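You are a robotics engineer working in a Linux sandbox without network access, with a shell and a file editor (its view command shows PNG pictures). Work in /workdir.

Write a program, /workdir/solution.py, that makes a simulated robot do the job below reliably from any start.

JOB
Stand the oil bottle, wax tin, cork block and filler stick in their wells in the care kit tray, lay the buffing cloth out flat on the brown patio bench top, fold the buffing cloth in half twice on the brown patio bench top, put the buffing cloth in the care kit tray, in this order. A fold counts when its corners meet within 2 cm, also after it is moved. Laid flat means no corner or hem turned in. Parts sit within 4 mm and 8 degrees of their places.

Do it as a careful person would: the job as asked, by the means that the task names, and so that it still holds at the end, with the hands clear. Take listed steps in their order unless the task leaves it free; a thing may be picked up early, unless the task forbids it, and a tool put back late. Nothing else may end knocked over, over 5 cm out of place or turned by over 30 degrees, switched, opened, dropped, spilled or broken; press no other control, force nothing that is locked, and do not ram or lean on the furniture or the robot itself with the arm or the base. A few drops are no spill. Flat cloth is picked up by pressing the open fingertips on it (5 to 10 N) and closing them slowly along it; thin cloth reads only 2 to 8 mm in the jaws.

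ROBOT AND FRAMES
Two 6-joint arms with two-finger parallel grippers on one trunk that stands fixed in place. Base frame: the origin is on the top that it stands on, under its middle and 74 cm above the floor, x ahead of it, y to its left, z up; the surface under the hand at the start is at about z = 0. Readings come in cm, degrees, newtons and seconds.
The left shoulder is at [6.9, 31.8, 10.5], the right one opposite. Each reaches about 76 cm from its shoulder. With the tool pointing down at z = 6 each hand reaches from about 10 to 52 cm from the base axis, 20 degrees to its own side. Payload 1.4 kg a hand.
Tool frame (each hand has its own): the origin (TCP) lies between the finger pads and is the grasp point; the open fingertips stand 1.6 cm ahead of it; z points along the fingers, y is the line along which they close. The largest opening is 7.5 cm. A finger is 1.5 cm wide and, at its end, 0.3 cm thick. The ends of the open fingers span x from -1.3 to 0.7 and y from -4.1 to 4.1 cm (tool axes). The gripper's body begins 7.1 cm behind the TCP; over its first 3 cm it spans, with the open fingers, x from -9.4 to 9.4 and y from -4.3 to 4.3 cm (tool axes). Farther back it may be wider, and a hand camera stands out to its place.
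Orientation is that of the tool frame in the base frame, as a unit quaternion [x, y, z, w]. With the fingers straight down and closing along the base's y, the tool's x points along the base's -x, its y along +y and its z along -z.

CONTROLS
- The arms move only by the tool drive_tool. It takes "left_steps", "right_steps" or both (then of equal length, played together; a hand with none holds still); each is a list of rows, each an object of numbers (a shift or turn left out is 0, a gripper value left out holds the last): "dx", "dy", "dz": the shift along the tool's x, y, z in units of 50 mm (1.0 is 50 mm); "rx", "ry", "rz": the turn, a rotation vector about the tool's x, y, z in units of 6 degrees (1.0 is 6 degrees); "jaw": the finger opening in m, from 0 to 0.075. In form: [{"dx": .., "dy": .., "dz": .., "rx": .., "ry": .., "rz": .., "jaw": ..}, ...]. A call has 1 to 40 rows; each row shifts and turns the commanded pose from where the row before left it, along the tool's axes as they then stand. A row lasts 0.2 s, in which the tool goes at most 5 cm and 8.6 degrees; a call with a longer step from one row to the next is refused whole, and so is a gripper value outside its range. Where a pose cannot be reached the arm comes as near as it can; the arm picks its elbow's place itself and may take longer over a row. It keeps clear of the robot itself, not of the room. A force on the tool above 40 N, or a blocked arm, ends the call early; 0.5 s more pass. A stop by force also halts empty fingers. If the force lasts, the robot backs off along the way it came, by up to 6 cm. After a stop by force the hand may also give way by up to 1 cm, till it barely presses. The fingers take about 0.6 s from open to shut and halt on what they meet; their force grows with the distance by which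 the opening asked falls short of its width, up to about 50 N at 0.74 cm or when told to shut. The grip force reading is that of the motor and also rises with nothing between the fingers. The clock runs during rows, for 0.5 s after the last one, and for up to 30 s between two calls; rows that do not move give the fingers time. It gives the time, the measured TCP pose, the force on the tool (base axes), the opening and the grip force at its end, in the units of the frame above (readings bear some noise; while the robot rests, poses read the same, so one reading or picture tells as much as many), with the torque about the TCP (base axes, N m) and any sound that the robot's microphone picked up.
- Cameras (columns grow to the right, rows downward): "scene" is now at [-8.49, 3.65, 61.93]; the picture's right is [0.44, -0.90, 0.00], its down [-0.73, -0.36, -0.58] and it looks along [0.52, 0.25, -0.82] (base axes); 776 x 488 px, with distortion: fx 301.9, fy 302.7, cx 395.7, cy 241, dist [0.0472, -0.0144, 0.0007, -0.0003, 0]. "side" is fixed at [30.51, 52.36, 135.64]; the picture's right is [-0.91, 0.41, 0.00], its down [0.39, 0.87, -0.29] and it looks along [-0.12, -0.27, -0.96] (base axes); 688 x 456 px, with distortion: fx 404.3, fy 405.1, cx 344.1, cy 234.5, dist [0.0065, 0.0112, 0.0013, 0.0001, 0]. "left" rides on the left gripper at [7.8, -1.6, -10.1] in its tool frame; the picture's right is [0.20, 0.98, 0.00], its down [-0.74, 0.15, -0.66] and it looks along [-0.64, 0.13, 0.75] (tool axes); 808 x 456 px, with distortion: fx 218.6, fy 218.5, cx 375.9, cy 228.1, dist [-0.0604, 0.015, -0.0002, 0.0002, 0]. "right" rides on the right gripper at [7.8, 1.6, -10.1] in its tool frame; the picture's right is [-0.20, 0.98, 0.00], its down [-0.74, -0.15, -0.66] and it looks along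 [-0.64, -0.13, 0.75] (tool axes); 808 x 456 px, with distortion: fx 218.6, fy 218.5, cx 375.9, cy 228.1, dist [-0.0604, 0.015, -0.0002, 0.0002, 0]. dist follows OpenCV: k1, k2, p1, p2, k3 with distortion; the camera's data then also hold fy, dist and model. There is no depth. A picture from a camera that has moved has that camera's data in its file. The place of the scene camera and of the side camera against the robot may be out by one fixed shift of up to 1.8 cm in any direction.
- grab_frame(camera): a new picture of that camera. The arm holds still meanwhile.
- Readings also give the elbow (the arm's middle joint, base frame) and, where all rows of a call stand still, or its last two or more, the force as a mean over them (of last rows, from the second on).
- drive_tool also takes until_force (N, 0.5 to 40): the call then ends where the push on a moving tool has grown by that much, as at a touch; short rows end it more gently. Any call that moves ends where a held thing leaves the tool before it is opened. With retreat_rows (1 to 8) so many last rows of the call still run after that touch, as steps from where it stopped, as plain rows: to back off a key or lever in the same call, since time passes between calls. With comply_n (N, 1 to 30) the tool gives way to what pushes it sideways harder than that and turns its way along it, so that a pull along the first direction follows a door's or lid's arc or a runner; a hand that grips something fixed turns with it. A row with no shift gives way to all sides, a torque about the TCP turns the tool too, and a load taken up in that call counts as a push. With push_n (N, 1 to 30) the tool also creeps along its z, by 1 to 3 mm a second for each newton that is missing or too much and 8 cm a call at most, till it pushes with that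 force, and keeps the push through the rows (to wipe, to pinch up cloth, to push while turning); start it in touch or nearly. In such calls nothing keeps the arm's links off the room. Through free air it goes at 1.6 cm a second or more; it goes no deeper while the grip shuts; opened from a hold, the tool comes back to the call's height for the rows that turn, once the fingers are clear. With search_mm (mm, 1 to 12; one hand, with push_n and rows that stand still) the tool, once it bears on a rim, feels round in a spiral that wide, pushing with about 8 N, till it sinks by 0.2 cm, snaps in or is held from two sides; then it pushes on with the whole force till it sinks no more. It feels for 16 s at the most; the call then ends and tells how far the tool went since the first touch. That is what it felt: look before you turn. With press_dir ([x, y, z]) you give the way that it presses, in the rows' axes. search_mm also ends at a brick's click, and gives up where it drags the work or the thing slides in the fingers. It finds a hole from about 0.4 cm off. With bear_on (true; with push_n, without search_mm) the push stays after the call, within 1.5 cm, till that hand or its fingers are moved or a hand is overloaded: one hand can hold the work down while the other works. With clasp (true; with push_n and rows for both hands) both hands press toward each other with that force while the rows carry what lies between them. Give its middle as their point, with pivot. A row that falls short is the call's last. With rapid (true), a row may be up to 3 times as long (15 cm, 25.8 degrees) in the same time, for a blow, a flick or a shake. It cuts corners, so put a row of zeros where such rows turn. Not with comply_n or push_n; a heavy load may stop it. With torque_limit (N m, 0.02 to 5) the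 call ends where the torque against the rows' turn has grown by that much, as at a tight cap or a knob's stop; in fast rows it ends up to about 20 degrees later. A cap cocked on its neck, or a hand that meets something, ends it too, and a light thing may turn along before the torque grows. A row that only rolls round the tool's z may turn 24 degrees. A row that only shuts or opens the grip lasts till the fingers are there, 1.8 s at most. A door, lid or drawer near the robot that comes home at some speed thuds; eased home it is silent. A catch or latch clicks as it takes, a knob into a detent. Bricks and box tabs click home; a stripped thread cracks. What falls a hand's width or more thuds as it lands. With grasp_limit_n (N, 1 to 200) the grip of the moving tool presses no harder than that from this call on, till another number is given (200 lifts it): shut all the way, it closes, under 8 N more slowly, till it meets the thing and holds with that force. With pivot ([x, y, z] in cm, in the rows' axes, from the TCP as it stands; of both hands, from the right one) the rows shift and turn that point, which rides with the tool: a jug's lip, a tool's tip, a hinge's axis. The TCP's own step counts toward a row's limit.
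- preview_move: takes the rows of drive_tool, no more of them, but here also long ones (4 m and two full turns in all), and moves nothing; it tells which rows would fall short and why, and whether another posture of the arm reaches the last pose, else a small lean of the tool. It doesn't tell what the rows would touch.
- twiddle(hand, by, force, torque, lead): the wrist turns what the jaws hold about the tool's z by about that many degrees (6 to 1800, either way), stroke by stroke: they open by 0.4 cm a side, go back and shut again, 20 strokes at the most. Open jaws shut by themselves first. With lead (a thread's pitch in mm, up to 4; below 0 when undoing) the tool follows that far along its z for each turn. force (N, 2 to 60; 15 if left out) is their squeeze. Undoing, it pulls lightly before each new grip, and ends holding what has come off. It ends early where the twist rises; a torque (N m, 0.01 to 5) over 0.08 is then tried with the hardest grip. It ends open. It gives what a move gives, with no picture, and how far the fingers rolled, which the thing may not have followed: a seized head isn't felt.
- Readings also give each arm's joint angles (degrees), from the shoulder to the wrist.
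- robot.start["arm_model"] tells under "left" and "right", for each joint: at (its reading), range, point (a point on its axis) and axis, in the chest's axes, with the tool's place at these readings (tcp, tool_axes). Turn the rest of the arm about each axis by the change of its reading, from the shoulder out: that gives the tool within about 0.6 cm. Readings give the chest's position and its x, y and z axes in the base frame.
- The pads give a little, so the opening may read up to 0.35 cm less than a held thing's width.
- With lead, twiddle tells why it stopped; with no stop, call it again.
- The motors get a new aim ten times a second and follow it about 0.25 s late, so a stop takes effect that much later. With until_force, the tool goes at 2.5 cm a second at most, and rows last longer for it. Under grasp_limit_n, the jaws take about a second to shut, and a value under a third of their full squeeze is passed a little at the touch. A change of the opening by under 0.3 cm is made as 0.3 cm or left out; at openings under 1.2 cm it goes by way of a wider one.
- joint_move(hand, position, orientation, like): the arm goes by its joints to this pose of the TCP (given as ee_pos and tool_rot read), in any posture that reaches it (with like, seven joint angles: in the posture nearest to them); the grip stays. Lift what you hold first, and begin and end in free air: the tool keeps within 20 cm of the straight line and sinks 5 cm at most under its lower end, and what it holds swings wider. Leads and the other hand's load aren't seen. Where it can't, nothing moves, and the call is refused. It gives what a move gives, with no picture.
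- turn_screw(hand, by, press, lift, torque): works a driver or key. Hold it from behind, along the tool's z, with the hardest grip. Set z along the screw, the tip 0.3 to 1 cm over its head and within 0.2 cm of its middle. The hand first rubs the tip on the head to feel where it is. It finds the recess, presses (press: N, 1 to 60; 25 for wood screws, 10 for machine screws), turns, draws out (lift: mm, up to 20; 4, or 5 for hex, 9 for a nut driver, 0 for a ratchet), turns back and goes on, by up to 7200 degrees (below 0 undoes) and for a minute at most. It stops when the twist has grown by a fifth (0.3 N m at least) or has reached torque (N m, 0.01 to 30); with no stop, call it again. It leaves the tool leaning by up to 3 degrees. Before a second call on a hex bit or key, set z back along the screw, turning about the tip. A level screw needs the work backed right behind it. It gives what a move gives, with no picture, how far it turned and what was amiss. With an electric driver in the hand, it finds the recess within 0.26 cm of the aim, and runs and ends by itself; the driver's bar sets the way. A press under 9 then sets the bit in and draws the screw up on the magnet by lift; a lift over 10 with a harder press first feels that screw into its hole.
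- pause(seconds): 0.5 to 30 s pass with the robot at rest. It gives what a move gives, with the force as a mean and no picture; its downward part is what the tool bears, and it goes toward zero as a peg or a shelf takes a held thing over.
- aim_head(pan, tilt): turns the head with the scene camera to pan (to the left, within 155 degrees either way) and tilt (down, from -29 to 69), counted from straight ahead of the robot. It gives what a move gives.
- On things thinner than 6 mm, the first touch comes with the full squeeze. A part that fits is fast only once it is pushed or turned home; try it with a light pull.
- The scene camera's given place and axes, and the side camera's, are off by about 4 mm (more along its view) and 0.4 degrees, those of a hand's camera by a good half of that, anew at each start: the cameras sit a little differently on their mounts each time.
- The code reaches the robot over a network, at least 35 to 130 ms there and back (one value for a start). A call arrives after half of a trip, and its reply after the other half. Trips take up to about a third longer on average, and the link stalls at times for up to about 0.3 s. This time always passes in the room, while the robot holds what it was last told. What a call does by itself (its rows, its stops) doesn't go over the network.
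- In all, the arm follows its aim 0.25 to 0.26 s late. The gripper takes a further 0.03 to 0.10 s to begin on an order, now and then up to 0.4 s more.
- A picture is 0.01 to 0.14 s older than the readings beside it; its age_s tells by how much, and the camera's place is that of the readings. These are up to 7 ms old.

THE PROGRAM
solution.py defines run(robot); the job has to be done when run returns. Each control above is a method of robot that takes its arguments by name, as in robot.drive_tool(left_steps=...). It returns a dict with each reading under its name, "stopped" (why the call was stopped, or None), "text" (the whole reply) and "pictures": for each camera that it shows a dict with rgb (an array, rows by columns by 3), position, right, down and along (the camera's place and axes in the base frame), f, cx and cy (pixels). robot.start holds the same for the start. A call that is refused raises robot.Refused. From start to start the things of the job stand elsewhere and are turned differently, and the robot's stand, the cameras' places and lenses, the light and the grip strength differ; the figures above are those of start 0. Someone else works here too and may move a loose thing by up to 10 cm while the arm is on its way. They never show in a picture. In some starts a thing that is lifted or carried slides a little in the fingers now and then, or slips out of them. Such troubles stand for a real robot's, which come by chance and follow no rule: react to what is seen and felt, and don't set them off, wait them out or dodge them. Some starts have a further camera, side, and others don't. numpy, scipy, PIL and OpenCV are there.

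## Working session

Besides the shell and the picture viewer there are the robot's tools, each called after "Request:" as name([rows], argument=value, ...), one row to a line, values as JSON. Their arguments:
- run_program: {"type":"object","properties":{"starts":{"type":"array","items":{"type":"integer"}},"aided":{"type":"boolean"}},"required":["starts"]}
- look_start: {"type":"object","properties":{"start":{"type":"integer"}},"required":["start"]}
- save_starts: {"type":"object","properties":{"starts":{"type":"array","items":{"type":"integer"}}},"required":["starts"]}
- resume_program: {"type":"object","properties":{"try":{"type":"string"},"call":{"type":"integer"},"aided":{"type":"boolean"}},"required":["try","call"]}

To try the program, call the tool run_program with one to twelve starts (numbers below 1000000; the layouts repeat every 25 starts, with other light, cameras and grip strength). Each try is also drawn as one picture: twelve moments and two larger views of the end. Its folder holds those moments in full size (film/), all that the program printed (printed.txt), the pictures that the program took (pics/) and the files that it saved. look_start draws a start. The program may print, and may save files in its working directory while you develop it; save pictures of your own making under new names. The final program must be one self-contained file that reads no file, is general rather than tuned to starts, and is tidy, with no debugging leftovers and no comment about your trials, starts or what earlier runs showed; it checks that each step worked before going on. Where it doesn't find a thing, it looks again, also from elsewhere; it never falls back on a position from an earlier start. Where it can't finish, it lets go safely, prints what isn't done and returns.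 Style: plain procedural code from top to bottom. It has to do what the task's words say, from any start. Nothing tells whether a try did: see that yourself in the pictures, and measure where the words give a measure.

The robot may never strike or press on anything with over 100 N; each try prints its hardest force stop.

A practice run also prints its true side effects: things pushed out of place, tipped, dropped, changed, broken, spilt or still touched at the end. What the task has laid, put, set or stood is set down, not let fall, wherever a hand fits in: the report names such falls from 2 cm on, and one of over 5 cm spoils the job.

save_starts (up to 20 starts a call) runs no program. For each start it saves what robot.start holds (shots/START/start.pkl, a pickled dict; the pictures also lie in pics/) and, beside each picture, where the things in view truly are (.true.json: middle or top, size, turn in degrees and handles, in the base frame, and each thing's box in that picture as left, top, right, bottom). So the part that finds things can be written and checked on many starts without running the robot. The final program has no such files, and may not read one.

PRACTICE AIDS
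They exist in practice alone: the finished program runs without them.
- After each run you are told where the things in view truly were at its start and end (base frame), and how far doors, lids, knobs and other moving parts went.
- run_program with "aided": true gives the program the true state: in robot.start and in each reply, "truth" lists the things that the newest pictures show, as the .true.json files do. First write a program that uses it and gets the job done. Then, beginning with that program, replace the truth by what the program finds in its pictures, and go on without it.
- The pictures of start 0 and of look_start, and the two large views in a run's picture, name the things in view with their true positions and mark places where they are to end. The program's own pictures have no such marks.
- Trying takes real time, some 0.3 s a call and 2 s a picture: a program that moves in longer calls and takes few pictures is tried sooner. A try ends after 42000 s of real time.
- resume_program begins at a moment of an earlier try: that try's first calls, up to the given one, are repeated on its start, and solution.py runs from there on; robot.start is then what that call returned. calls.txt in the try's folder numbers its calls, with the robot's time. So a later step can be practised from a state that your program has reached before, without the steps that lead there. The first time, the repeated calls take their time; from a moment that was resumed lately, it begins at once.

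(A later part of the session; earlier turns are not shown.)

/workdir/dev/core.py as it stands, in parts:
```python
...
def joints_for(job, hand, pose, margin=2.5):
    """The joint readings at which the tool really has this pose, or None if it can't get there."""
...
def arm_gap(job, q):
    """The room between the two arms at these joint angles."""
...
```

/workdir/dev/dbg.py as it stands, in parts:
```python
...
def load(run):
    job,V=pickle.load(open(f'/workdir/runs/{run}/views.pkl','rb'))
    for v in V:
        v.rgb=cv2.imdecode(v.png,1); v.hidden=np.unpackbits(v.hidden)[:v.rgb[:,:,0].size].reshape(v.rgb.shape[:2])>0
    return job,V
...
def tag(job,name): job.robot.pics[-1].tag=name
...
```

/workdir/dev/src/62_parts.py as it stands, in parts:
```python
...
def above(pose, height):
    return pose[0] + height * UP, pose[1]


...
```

View /workdir/dev/m1.png

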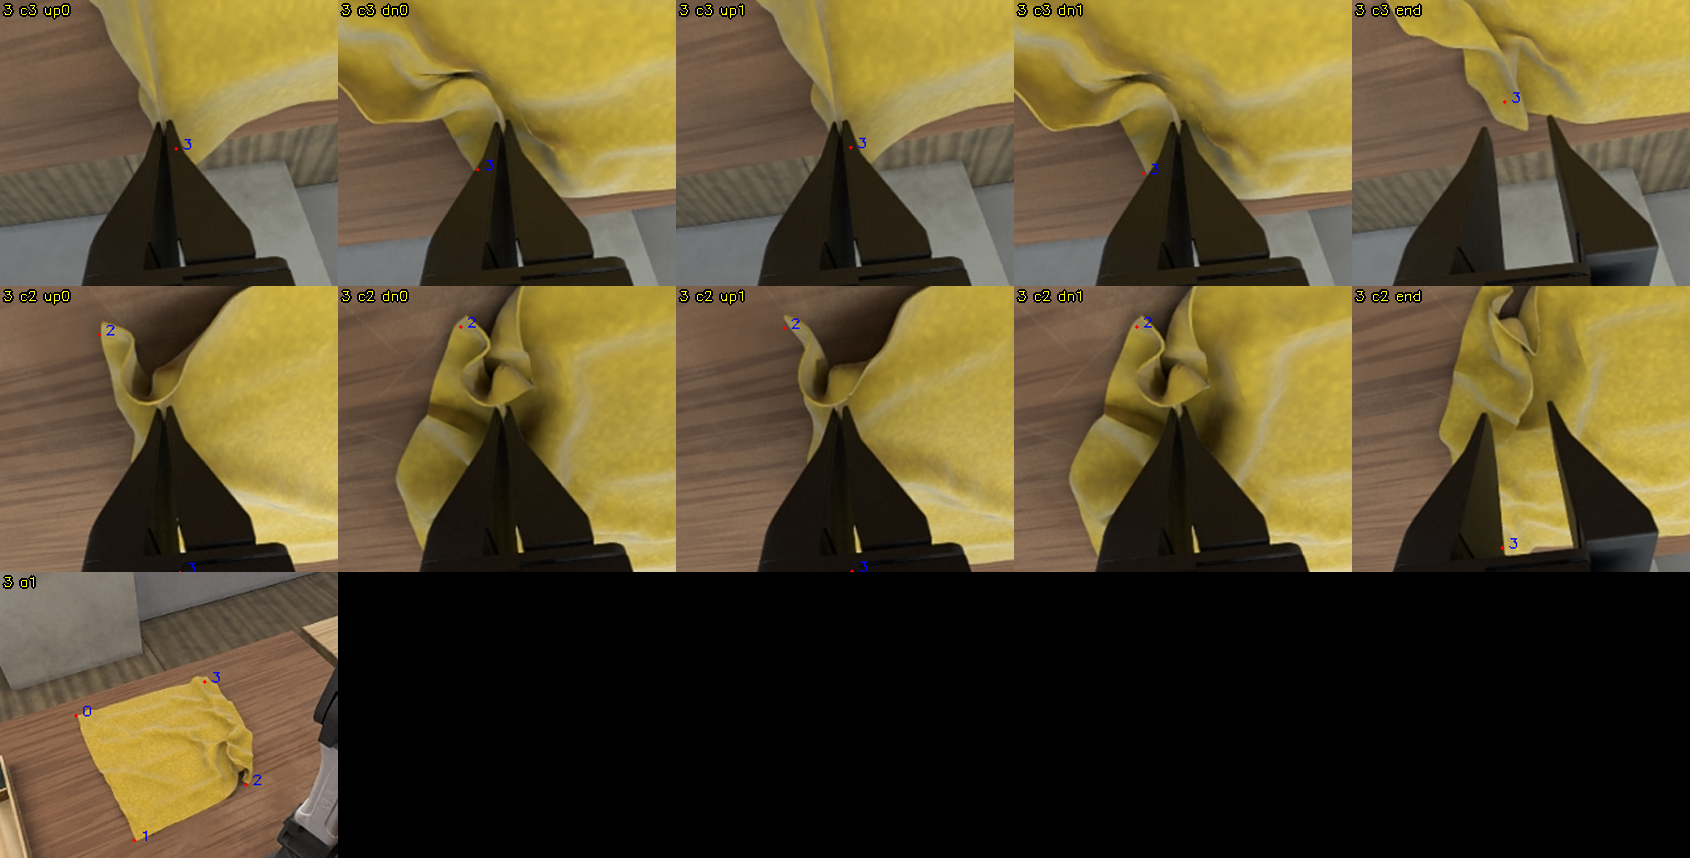

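```bash
cd /workdir
cat dev/src/62_parts.py | sed -n 1,90p; cd dev; cat > t32.py <<'E'
from dbg import *
for s in (1,3,5,13,20,21):
    job,V=load(f'033_start{s}'); job.trace=print
    out=[]
    for v in V:
        if len(getattr(v,'spots',{}))==2:
            q={h:joints_for(job,h,above(p,4),0) for h,p in v.spots.items()}
            out.append((v.tag[:2],round(arm_gap(job,q),1)))
    print(s,out)
E
python3 t32.py | sed 's/np.float64//g'
```

```text
# --------------------------------------------------------------------------- planning how to move a part


def seat_pose(job, part):
    return compose(job.tray, (at_height(part.seat, TRAY_FLOOR), np.eye(3)))


def is_seated(job, part):
    place = job.places[part.name]
    return norm(place[0] - seat_pose(job, part)[0]) < 0.6 and place[1][2, 2] > math.cos(math.radians(7))


def above(pose, height):
    return pose[0] + height * UP, pose[1]


def backed_off(pose, distance):
    return pose[0] - distance * pose[1][:, 2], pose[1]


def grip_pose(part, place, spin, pitch):
    """The tool's pose with the middle of the pads on a part's axis; spin and pitch are in the part's own frame."""
    axes = attitude(spin, pitch)
    pad, lowest = axes @ (-0.3, 0, max(0.7, 2.05 - part.size[-1])), (finger_corners(1, 0) @ axes.T)[:, 2].min()
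    return compose(place, (np.array([-pad[0], -pad[1], part.grip - lowest]), axes))


def way_out(part, pitch):
    """How far the open hand has to back off from a grip to be clear of the part."""
    cosine, sine = np.abs(direction(pitch))
    return (part.height - part.grip) * cosine + part.size[0] * sine + 2.0


def best_grip(job, hand, part, place, side, pitch, slack):
    """The cost and spin of the roomiest grip on a part at a place, of those that the arm can take and lift.

    side tells across which of a block's sides the jaws close, slack how much wider than the part they open.
    """
    askew = (0, 12, -12) if slack > RELEASE_SLACK else (0,)
    spins = [(spin, 0) for spin in range(0, 360, 12)] if len(part.size) == 1 else [
        (90 * side + turn + off, abs(off) / 2) for turn in (0, 180) for off in askew]
    opening, options = min(7.5, 2 * part.size[-1 - side] + slack), []
    for spin, cost in spins:
        pose = grip_pose(part, place, spin, pitch)
        poses = [pose, (pose[0] + at_height(direction(bearing(hand, pose[0])), 5), pose[1]),
                 *(backed_off(pose, share * way_out(part, pitch)) for share in (0.5, 1))]
        lowest = min(place_points(pose, finger_corners(way, opening))[:, 2].min() for way in (1, -1))
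        if lowest > ground_level(job, pose[0]) % TRAY_HEIGHT - 0.25 and all(joints_for(job, hand, pose, 5) is not None for pose in poses):
            room = clearance(job, hand, poses, opening).min()
            if room > 0.05:
                tilt, roll = math.degrees(math.acos(min(1.0, -pose[1][2, 2]))), joints_for(job, hand, pose)[5]
                options.append((cost + 4 / min(room + 0.6, 3) + (roll / 70) ** 2 + (tilt / 23) ** 2, spin))
    return min(options, default=(math.inf, None))


def plan_move(job, part, place, goals):
    """The easiest way for one hand to take a part from its place to one of these poses, or None."""
    plans = []
    pitches = range(-20, 45, 4) if place[1][2, 2] > 0.7 else [way * pitch for way in (1, -1) for pitch in range(42, 133, 6)]
    for hand, side, pitch in itertools.product(HANDS, range(len(part.size)), pitches):
        cost, spin = best_grip(job, hand, part, place, side, pitch, min(GRIP_SLACK, 2 * part.size[-1]))
        for goal in goals if spin is not None else ():
            goal_cost, goal_spin = best_grip(job, hand, part, goal, side, pitch, RELEASE_SLACK)
            if goal_spin is not None:
                tried = sum(old.hand == hand and abs(old.pitch - pitch) < 5 for old in job.failed_plans)
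                plans.append(SimpleNamespace(
                    cost=cost + goal_cost + side + 1.5 * tried, hand=hand, span=2 * part.size[-1 - side], place=place, spin=spin, pitch=pitch,
                    goal=goal, goal_axes=grip_pose(part, goal, goal_spin, pitch)[1], way_out=way_out(part, pitch)))
    return min(plans, key=lambda plan: plan.cost, default=None)


def free_spots(job):
    """Points of the bench with much room round them, near enough for both arms."""
    spots = grid_points((24, 38), (-21, 0), 3).reshape(-1, 3)
    room = np.min([distance_to(thing, spots) for thing in obstacles(job)], axis=0)
    return spots[np.argsort(np.linalg.norm(spots - ARM_BASE["left"], axis=1) - 4 * np.minimum(room, 9))[:2]]


def plan_part(job, part):
    """The next move for a part: into its well if that is easy, else to a handier place on the bench."""
    place = job.places.pop(part.name)
    plan = plan_move(job, part, place, [seat_pose(job, part)]) if place[1][2, 2] > 0.7 else None
    if not plan or plan.cost > 11.5:
        spots = free_spots(job)
        plan = (plan_move(job, part, place, [(spot, rot_z(bearing("left", spot))) for spot in spots]) or plan
                or plan_move(job, part, place, [lying_pose(part, spots[0], yaw) for yaw in (30, 210)]))
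    job.places[part.name] = place
    if not plan:
        raise Trouble("it is out of reach")
    return plan
1 [('s1', (12.6)), ('s2', (5.4)), ('s3', (4.5)), ('s4', (6.6)), ('s6', (17.3)), ('s7', (23.6))]
3 [('s1', (8.8)), ('s2', (6.5)), ('s3', (5.9)), ('s5', (6.8)), ('s6', (14.0)), ('s7', (14.1))]
5 [('s1', (2.7)), ('s2', (3.8)), ('s3', (10.0)), ('s4', (13.8)), ('s6', (6.1))]
13 [('s1', (9.7)), ('s2', (5.4)), ('s3', (10.8)), ('s4', (5.5)), ('s5', (7.2)), ('s6', (1.4))]
20 [('s2', (7.4)), ('s4', (6.2)), ('s5', (5.9)), ('s6', (2.7))]
21 [('s2', (4.3)), ('s3', (12.8)), ('s4', (15.0)), ('s5', (17.8)), ('s6', (8.4)), ('s7', (4.9))]
```

```bash
cd /workdir && ls dev dev/src && wc -l dev/src/*.py
```

```text
dev:
__pycache__
build.py
core.py
data.py
dbg.py
ed.py
kin0.py
lib0.py
list.py
m1.png
m2.png
mont.py
raw.py
show.py
showp.py
src
t1.py
t10.py
t11.pkl
t11.py
t12.py
t13.py
t14.py
t15.py
t16.py
t17.py
t18.py
t19.py
t2.pkl
t2.py
t20.py
t21.py
t22.py
t23.py
t24.py
t25.py
t26.py
t27.py
t28.py
t29.py
t3.py
t30.py
t31.py
t32.py
t33.py
t34.py
t4.py
t5.py
t6.py
t7.py
t8.py
t9.py
tray0.py
truth.py
vis0.py

dev/src:
00_head.py
10_geometry.py
20_hand.py
30_tray.py
40_motion.py
50_looking.py
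60_part_sight.py
62_parts.py
64_stand.py
70_cloth.py
72_pinch.py
74_flatten.py
   65 dev/src/00_head.py
  242 dev/src/10_geometry.py
   75 dev/src/20_hand.py
  157 dev/src/30_tray.py
  237 dev/src/40_motion.py
  114 dev/src/50_looking.py
  172 dev/src/60_part_sight.py
   90 dev/src/62_parts.py
  220 dev/src/64_stand.py
   77 dev/src/70_cloth.py
   88 dev/src/72_pinch.py
  103 dev/src/74_flatten.py
 1640 total
```

```bash
cd /workdir && cat dev/src/00_head.py dev/src/10_geometry.py dev/src/20_hand.py
```

```text
"""Stock the care kit tray: stand four parts in their wells, then flatten, fold and stow the cloth.

Lengths are in cm and angles in degrees, in the robot's base frame unless said otherwise.
"""
import itertools
import math
from types import SimpleNamespace

import cv2
import numpy as np
from scipy.optimize import least_squares
from scipy.spatial.transform import Rotation

HANDS = ("left", "right")
UP = np.array([0.0, 0.0, 1.0])
DOWN = np.diag([-1.0, 1.0, -1.0])

# The arms: pan, shoulder, elbow, wrist pitch, wrist side and roll.
ARM_BASE = {"left": np.array([6.0, 30.0, 10.5]), "right": np.array([6.0, -30.0, 10.5])}
SHOULDER_OUT, UPPER_ARM, WRIST_LINK = 2.0, 26.4, 7.4
FOREARM = np.array([24.5, 0.0, 6.0])
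TOOL_OFFSET = np.array([4.4, 0.0, 16.63])
FINGERTIP = np.array([0.1, 0.0, 1.6])
JOINT_LOW = np.array([-148.0, -88.0, -68.0, -178.0, -88.0, -118.0])
JOINT_HIGH = np.array([148.0, 118.0, 85.0, -2.0, 88.0, 118.0])
FRICTION_LAG = np.array([0.37, 1.12, 0.86, 0.78, 0.7, 0.74])
STIFFNESS = np.array([80.0, 80.0, 80.0, 10.0, 10.0, 10.0])
# How far out an arm may be: its joints' zeros, its base's place, and its camera's place and aim.
ERROR_SPREAD = np.array([1.5, 1.5, 2.0, 2.5, 2.5, 4.0] + [2.0] * 3 + [0.15] * 3 + [0.3] * 3)
# Tool poses from which a hand's camera sees the tray: offset from the tray, pitch, side tilt and roll.
CALIBRATION_VIEWS = {
    "left": (((0, 4, 20), 22, 0, 0), ((12, -4, 19), 27, 0, 0), ((8, 8, 19), 22, 0, -40),
             ((-2, -12, 20), 25, 0, 50), ((-6, 0, 18), 15, 20, 0)),
    "right": (((0, -14, 22), 35, 0, 0), ((-10, -14, 20), 22, 0, 0), ((-12, -8, 22), 30, 0, -40),
              ((6, -20, 20), 27, 0, 50), ((6, -24, 24), 35, 30, 40)),
}

# The tray, in its own frame: the origin is under its middle, x points to the rack with the wells.
TRAY_HALF, TRAY_HEIGHT, TRAY_FLOOR, RACK_TOP = (16.5, 12.8), 3.6, 0.6, 2.3
BAY_CENTRE, BAY_HALF = np.array([-3.93, 0.0]), (11.94, 12.17)
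RACK_CENTRE, RACK_HALF = np.array([12.2, 0.0]), (3.67, 12.17)
TRAY_WALLS = (((-16.19, 0), (0.31, 12.8)), ((8.27, 0), (0.26, 12.8)), ((16.19, 0), (0.31, 12.8)),
              ((0, -12.49), (16.5, 0.31)), ((0, 12.49), (16.5, 0.31)))

# Colours against the bench's, as logarithms (brightness when lit from above, red over green, green over blue),
# and how loosely they hold: steel mirrors what is round it.
AMBER, BROWN, BLACK = (-0.1, 0.2, 0.3, 1), (-0.1, 0.02, 0.13, 1), (-0.35, -0.25, -0.25, 1)
STEEL, YELLOW, CORK = (0.15, -0.22, -0.12, 2.2), (0.31, -0.07, 0.7, 1), (0.25, -0.03, 0.11, 1)
GREY, GREEN, ORANGE = (0.5, -0.19, -0.17, 1), (0.1, -0.3, -0.16, 1), (0.24, 0.02, 0.16, 1)
SHADE = np.array([-0.75, 0.07, 0.06])
# The parts in the order of the job. A size is a radius or two half sides; grip is how far above the foot
# the fingers end; sure is the score from which a sighting counts.
# A profile runs from the foot to the top's middle: share of the size, height, colour from there on.
PARTS = (
    SimpleNamespace(name="oil bottle", size=(1.95,), height=10.4, grip=4.0, sure=0.95, well=(2.08,), seat=np.array([12.28, -8.85]),
                    profile=((1, 0, BROWN), (1, 7.25, AMBER), (0.59, 8.55, BLACK), (0.59, 10.4, BLACK), (0, 10.4, None))),
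    SimpleNamespace(name="wax tin", size=(2.7,), height=3.8, grip=2.05, sure=1.0, well=(2.83,), seat=np.array([12.28, -2.23]),
                    profile=((1, 0, STEEL), (1, 3.8, None), (0.91, 3.8, YELLOW), (0, 3.8, None))),
    SimpleNamespace(name="cork block", size=(2.8, 1.8), height=3.8, grip=2.05, sure=1.25, well=(2.95, 1.95), seat=np.array([12.28, 5.02]),
                    profile=((1, 0, CORK), (1, 3.8, CORK), (0, 3.8, None))),
    SimpleNamespace(name="filler stick", size=(0.9,), height=6.8, grip=4.3, sure=1.05, well=(1.03,), seat=np.array([12.28, 9.84]),
                    profile=((1, 0, GREY), (1, 2.0, GREEN), (1, 4.35, ORANGE), (1, 6.8, ORANGE), (0, 6.8, None))),
)
GRIP_FORCE, GRIP_SLACK, RELEASE_SLACK = 40.0, 2.4, 1.0
CLOTH_SIDE, PINCH_OPENING = 35.0, 4.0
# --------------------------------------------------------------------------- geometry


def rot(vector):
    """Rotation matrix of a rotation vector in degrees."""
    return cv2.Rodrigues(np.radians(np.asarray(vector, float)))[0]


def rotvec(matrix):
    """Rotation vector, in degrees, of a rotation matrix."""
    return np.degrees(cv2.Rodrigues(np.ascontiguousarray(matrix, float))[0].ravel())


def rot_x(angle):
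    c, s = math.cos(math.radians(angle)), math.sin(math.radians(angle))
    return np.array([[1, 0, 0], [0, c, -s], [0, s, c]])


def rot_y(angle):
    c, s = math.cos(math.radians(angle)), math.sin(math.radians(angle))
    return np.array([[c, 0, s], [0, 1, 0], [-s, 0, c]])


def rot_z(angle):
    c, s = math.cos(math.radians(angle)), math.sin(math.radians(angle))
    return np.array([[c, -s, 0], [s, c, 0], [0, 0, 1]])


def attitude(yaw, pitch=0.0):
    """Tool axes with level jaws, the fingers tipped from straight down towards the heading yaw."""
    return rot_z(yaw) @ rot_y(-pitch) @ DOWN


def norm(vector):
    return float(np.linalg.norm(vector))


def unit(vector):
    return np.asarray(vector, float) / max(norm(vector), 1e-9)


def heading(vector):
    return math.degrees(math.atan2(vector[1], vector[0]))


def direction(angle):
    return np.array([math.cos(math.radians(angle)), math.sin(math.radians(angle))])


def wrap(angle, period=360.0):
    return (angle + period / 2) % period - period / 2


def at_height(point, z):
    return np.array([point[0], point[1], z], float)


def compose(a, b):
    """Poses are pairs of position and axes; this is pose b, given in frame a, in a's parent frame."""
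    return a[0] + a[1] @ b[0], a[1] @ b[1]


def invert(pose):
    return -pose[1].T @ pose[0], pose[1].T


def nudge(pose, change):
    """The pose shifted by change[:3] and turned by change[3:], both in the parent's axes."""
    return pose[0] + change[:3], rot(change[3:6]) @ pose[1]


def blend(a, b, share):
    return a[0] + (b[0] - a[0]) * share, a[1] @ rot(rotvec(a[1].T @ b[1]) * share)


def place_points(pose, points):
    return np.asarray(points) @ pose[1].T + pose[0]


def grid_points(xs, ys, cell, z=0.0):
    """A level grid of points; x grows with the rows and y with the columns."""
    x, y = np.mgrid[xs[0]:xs[1] + cell / 2:cell, ys[0]:ys[1] + cell / 2:cell]
    return np.stack([x, y, np.full(x.shape, float(z))], -1)


# --------------------------------------------------------------------------- arm model


def tip_pose(point, axes):
    """The tool's pose with the fingertips at a point."""
    return np.asarray(point, float) - axes @ FINGERTIP, axes


def tip_of(pose):
    return pose[0] + pose[1] @ FINGERTIP


def chain(hand, q):
    """Elbow, wrist and tool pose for the joint angles (all zero: upper arm upright, tool down)."""
    axes = rot_z(q[0])
    point = ARM_BASE[hand] + axes[:, 0] * SHOULDER_OUT
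    axes = axes @ rot_y(q[1])
    elbow = point + axes[:, 2] * UPPER_ARM
    axes = axes @ rot_y(q[2])
    wrist = elbow + axes @ FOREARM
    axes = axes @ rot_y(q[3])
    point = wrist - axes[:, 2] * WRIST_LINK
    axes = axes @ rot_x(q[4]) @ rot_z(q[5]) @ DOWN
    return elbow, wrist, (point + axes @ TOOL_OFFSET, axes)


def forward(hand, q):
    return chain(hand, q)[2]


def inverse(hand, pose):
    """Joint angles for a tool pose, or None beyond the arm's length."""
    point = pose[0] - pose[1] @ TOOL_OFFSET - ARM_BASE[hand]
    pan = heading(point)
    m = rot_z(-pan) @ pose[1] @ DOWN
    pitch = math.atan2(m[0, 2], m[2, 2])
    out = math.hypot(point[0], point[1]) - SHOULDER_OUT + WRIST_LINK * math.sin(pitch)
    up = point[2] + WRIST_LINK * math.cos(pitch)
    fore = math.hypot(FOREARM[0], FOREARM[2])
    cosine = (out ** 2 + up ** 2 - UPPER_ARM ** 2 - fore ** 2) / (2 * UPPER_ARM * fore)
    if abs(cosine) > 1:
        return None
    bend = math.acos(cosine)
    shoulder = math.atan2(out, up) - math.atan2(fore * math.sin(bend), UPPER_ARM + fore * cosine)
    elbow = bend - math.atan2(FOREARM[0], FOREARM[2])
    side, roll = -math.asin(max(-1.0, min(1.0, m[1, 2]))), math.atan2(m[1, 0], m[1, 1])
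    return np.r_[pan, np.degrees([shoulder, elbow, pitch - shoulder - elbow, side, roll])]


def true_pose(job, hand, q, errors=None):
    """Where the tool really is at these joint readings, by the calibration."""
    errors = job.errors[hand] if errors is None else errors
    position, axes = forward(hand, q + errors[:6])
    return position + errors[6:9], axes


def camera_pose(job, hand, q, errors=None):
    errors = job.errors[hand] if errors is None else errors
    return compose(true_pose(job, hand, q, errors), nudge(job.mount[hand], errors[9:15]))


def joints_for(job, hand, pose, margin=2.5):
    """The joint readings at which the tool really has this pose, or None if it can't get there."""
    q = inverse(hand, (pose[0] - job.errors[hand][6:9], pose[1]))
    if q is None:
        return None
    q = q - job.errors[hand][:6]
    return q if np.all(q > JOINT_LOW + margin) and np.all(q < JOINT_HIGH - margin) else None


# --------------------------------------------------------------------------- cameras


def given_pose(picture):
    u, _, v = np.linalg.svd(np.array([picture["right"], picture["down"], picture["along"]]).T)
    return np.array(picture["position"], float), u @ v


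def make_view(picture):
    """A picture with its lens and its camera's pose."""
    return SimpleNamespace(
        rgb=np.ascontiguousarray(picture["rgb"]), pose=given_pose(picture), given=given_pose(picture),
        focal=np.array([picture["f"], picture.get("fy", picture["f"])]),
        centre=np.array([picture["cx"], picture["cy"]]),
        dist=np.array(picture.get("dist", np.zeros(5)), float), hidden=np.zeros(picture["rgb"].shape[:2], bool))


def project(view, points, pose=None):
    """Pixel positions of points; those behind the camera land far outside the picture."""
    position, axes = pose or view.pose
    local = (np.asarray(points, float) - position) @ axes
    depth = np.maximum(local[..., 2], 1e-3)
    x, y = local[..., 0] / depth, local[..., 1] / depth
    k1, k2, p1, p2, k3 = view.dist
    r2 = np.minimum(x * x + y * y, 4 if k2 < 0 else 9)
    gain = 1 + r2 * (k1 + r2 * (k2 + r2 * k3))
    u = x * gain + 2 * p1 * x * y + p2 * (r2 + 2 * x * x)
    v = y * gain + 2 * p2 * x * y + p1 * (r2 + 2 * y * y)
    return np.stack([u, v], -1) * view.focal + view.centre


def rays(view, pixels):
    pixels = np.asarray(pixels, float)
    matrix = np.array([[view.focal[0], 0, view.centre[0]], [0, view.focal[1], view.centre[1]], [0, 0, 1]])
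    flat = cv2.undistortPointsIter(pixels.reshape(-1, 1, 2), matrix, view.dist, None, None, (3, 30, 1e-5))
    return np.concatenate([flat.reshape(pixels.shape), np.ones(pixels.shape[:-1] + (1,))], -1) @ view.pose[1].T


def on_plane(view, pixels, z):
    """The points at height z that the pixels show."""
    ray = rays(view, pixels)
    return view.pose[0] + ray * ((z - view.pose[0][2]) / np.minimum(ray[..., 2], -1e-3))[..., None]


def sample(image, pixels, outside=0.0):
    """Interpolated values of a float image at an array of pixel positions."""
    pixels = np.asarray(pixels, np.float32)
    count = pixels.size // 2
    flat = np.zeros((count // 1024 + 1, 1024, 2), np.float32)
    flat.reshape(-1, 2)[:count] = np.clip(pixels.reshape(-1, 2), -1e4, 1e4)
    values = cv2.remap(image, flat, None, cv2.INTER_LINEAR, borderValue=(outside,) * 3)
    return values.reshape(-1, *image.shape[2:])[:count].reshape(pixels.shape[:-1] + image.shape[2:])


def visible(view, pixels):
    """Which pixels lie in the picture and aren't behind the robot's own hand."""
    return sample(view.hidden.astype(np.float32), pixels, 1.0) < 0.01


def smooth(view, sigma):
    return cv2.GaussianBlur(view.rgb.astype(np.float32), (0, 0), sigma)


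def find_edges(view, image, points, tangents, normals, signs, reach):
    """Search across each model edge for the step in the image that it should make.

    The image rises along the normal where the sign is 1 and falls where it is -1; with several
    channels, the strongest step of any kind counts. Gives the indices of the edges that were found,
    their pixels and the unit normals in the picture.
    """
    pixels = project(view, points)
    along = project(view, points + 0.02 * tangents) - pixels
    across = np.c_[-along[:, 1], along[:, 0]] / (np.linalg.norm(along, axis=1)[:, None] + 1e-12)
    across *= np.sign(((project(view, points + 0.02 * normals) - pixels) * across).sum(1))[:, None]
    usable = np.flatnonzero((signs != 0) & visible(view, pixels + 3 * across) & visible(view, pixels - 3 * across))
    offsets = np.arange(-reach - 0.5, reach + 0.51, 0.25)
    profile = sample(image, pixels[usable, None] + offsets[:, None] * across[usable, None])
    slope = profile[:, 4:] - profile[:, :-4]
    slope = np.linalg.norm(slope, axis=2) if slope.ndim == 3 else slope * signs[usable, None]
    offsets = offsets[2:-2]
    best = np.argmax(slope * np.exp(-0.5 * (offsets / reach) ** 2), axis=1)
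    inner, row = np.clip(best, 1, len(offsets) - 2), np.arange(len(usable))
    before, peak, after = slope[row, inner - 1], slope[row, inner], slope[row, inner + 1]
    shift = offsets[inner] + 0.25 * np.clip((before - after) / (2 * (before - 2 * peak + after) - 1e-6), -1, 1)
    good = (best == inner) & (peak > 2)
    found = usable[good]
    return found, pixels[found] + shift[good, None] * across[found], across[found]
# --------------------------------------------------------------------------- the hand's shape


def box_corners(xs, ys, zs):
    return np.array([(x, y, z) for x in xs for y in ys for z in zs], float)


def finger_corners(side, opening):
    """The corners of a finger in the tool's frame: four at its tip, then four at its root."""
    inner = side * opening / 2
    return np.r_[box_corners((-1.2, 0.6), (inner, inner + side * 0.35), (1.6,)),
                 box_corners((-6.2, 1.8), (inner, inner + side * 2.1), (-6.6,))]


def hide_hand(view, mount, opening):
    """Mark the pixels that show the camera's own gripper."""
    body = box_corners((-9.4, 1.2), (-6.0, 6.0), (-7.1, -9.0))
    mask = np.zeros(view.hidden.shape, np.uint8)
    for corners in (finger_corners(1, opening), finger_corners(-1, opening), body):
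        cv2.fillConvexPoly(mask, cv2.convexHull(project(view, corners, mount).astype(np.int32)), 1)
    view.hidden = cv2.dilate(mask, np.ones((17, 17))) > 0
    view.hidden[int(project(view, body, mount)[:, 1].min()) + 40:] = True


def hand_points(job, hand, opening):
    """Points all over the fingers, what they hold, the gripper's body and its camera, in the tool's frame."""
    points = [job.load[hand], box_corners(np.linspace(-9.4, 1.2, 7), np.linspace(-4.8, 4.8, 7), (-7.1, -10.0, -13.0)),
              box_corners((-8.0, -4.4, -0.8), (-3.5, 0.0, 3.5), (-16.0, -19.0)),
              job.mount[hand][0] + box_corners(*[(-1.7, 0.0, 1.7)] * 3)]
    for side in (-1, 1):
        tip, root = finger_corners(side, opening).reshape(2, 4, 3)
        for share in np.linspace(0, 1, 8):
            level = tip + (root - tip) * share
            points += [level, (level[:2] + level[2:]) / 2]
    return np.concatenate(points)


def distance_to(thing, points):
    """How far points are from a thing: a cylinder or a box, with its pose at the middle of its foot."""
    local = (points - thing.pose[0]) @ thing.pose[1]
    if len(thing.size) == 1:
        beyond = np.stack([np.linalg.norm(local[..., :2], axis=-1) - thing.size[0],
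                           np.abs(local[..., 2] - thing.height / 2) - thing.height / 2], -1)
    else:
        beyond = np.abs(local) - (*thing.size, thing.height)
    return np.linalg.norm(np.maximum(beyond, 0), axis=-1) + np.minimum(beyond.max(-1), 0)


def obstacles(job):
    """The camera's pole, the tray's walls and the parts as far as they are known, the parts with a berth."""
    things = [SimpleNamespace(pose=(np.zeros(3), np.eye(3)), size=(5.0,), height=70.0)]
    things += [SimpleNamespace(pose=compose(job.tray, (at_height(centre, 0), np.eye(3))), size=half, height=TRAY_HEIGHT)
               for centre, half in TRAY_WALLS if job.tray]
    return things + [SimpleNamespace(pose=job.places[part.name], size=np.add(part.size, 0.4), height=part.height + 0.5)
                     for part in PARTS if part.name in job.places]


def clearance(job, hand, poses, opening):
    """The least distance between the hand and the things around, for each of these poses."""
    points = hand_points(job, hand, opening)
    may_touch = (points[:, 2] > -3) & (np.arange(len(points)) >= len(job.load[hand]))
    points = np.array([place_points(pose, points) for pose in poses])
    return np.min([points[:, ~may_touch, 2].min(1)] + [distance_to(thing, points).min(1) for thing in obstacles(job)], axis=0)


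def arm_gap(job, q):
    """The room between the two arms at these joint angles."""
    clouds = []
    for hand in HANDS:
        elbow, wrist, pose = chain(hand, q[hand])
        spine = np.r_[np.linspace(elbow, wrist, 7), np.linspace(wrist, place_points(pose, (-4.4, 0, -11)), 5)]
        ends = place_points(pose, [job.mount[hand][0], (0, 0, 0), (-2, 0, -4)])
        clouds.append((np.r_[spine, ends], np.r_[[5.0] * 9, [6.5] * 3, 3.0, 3.0, 4.5]))
    (a, radii_a), (b, radii_b) = clouds
    return (np.linalg.norm(a[:, None] - b, axis=-1) - radii_a[:, None] - radii_b).min()
```

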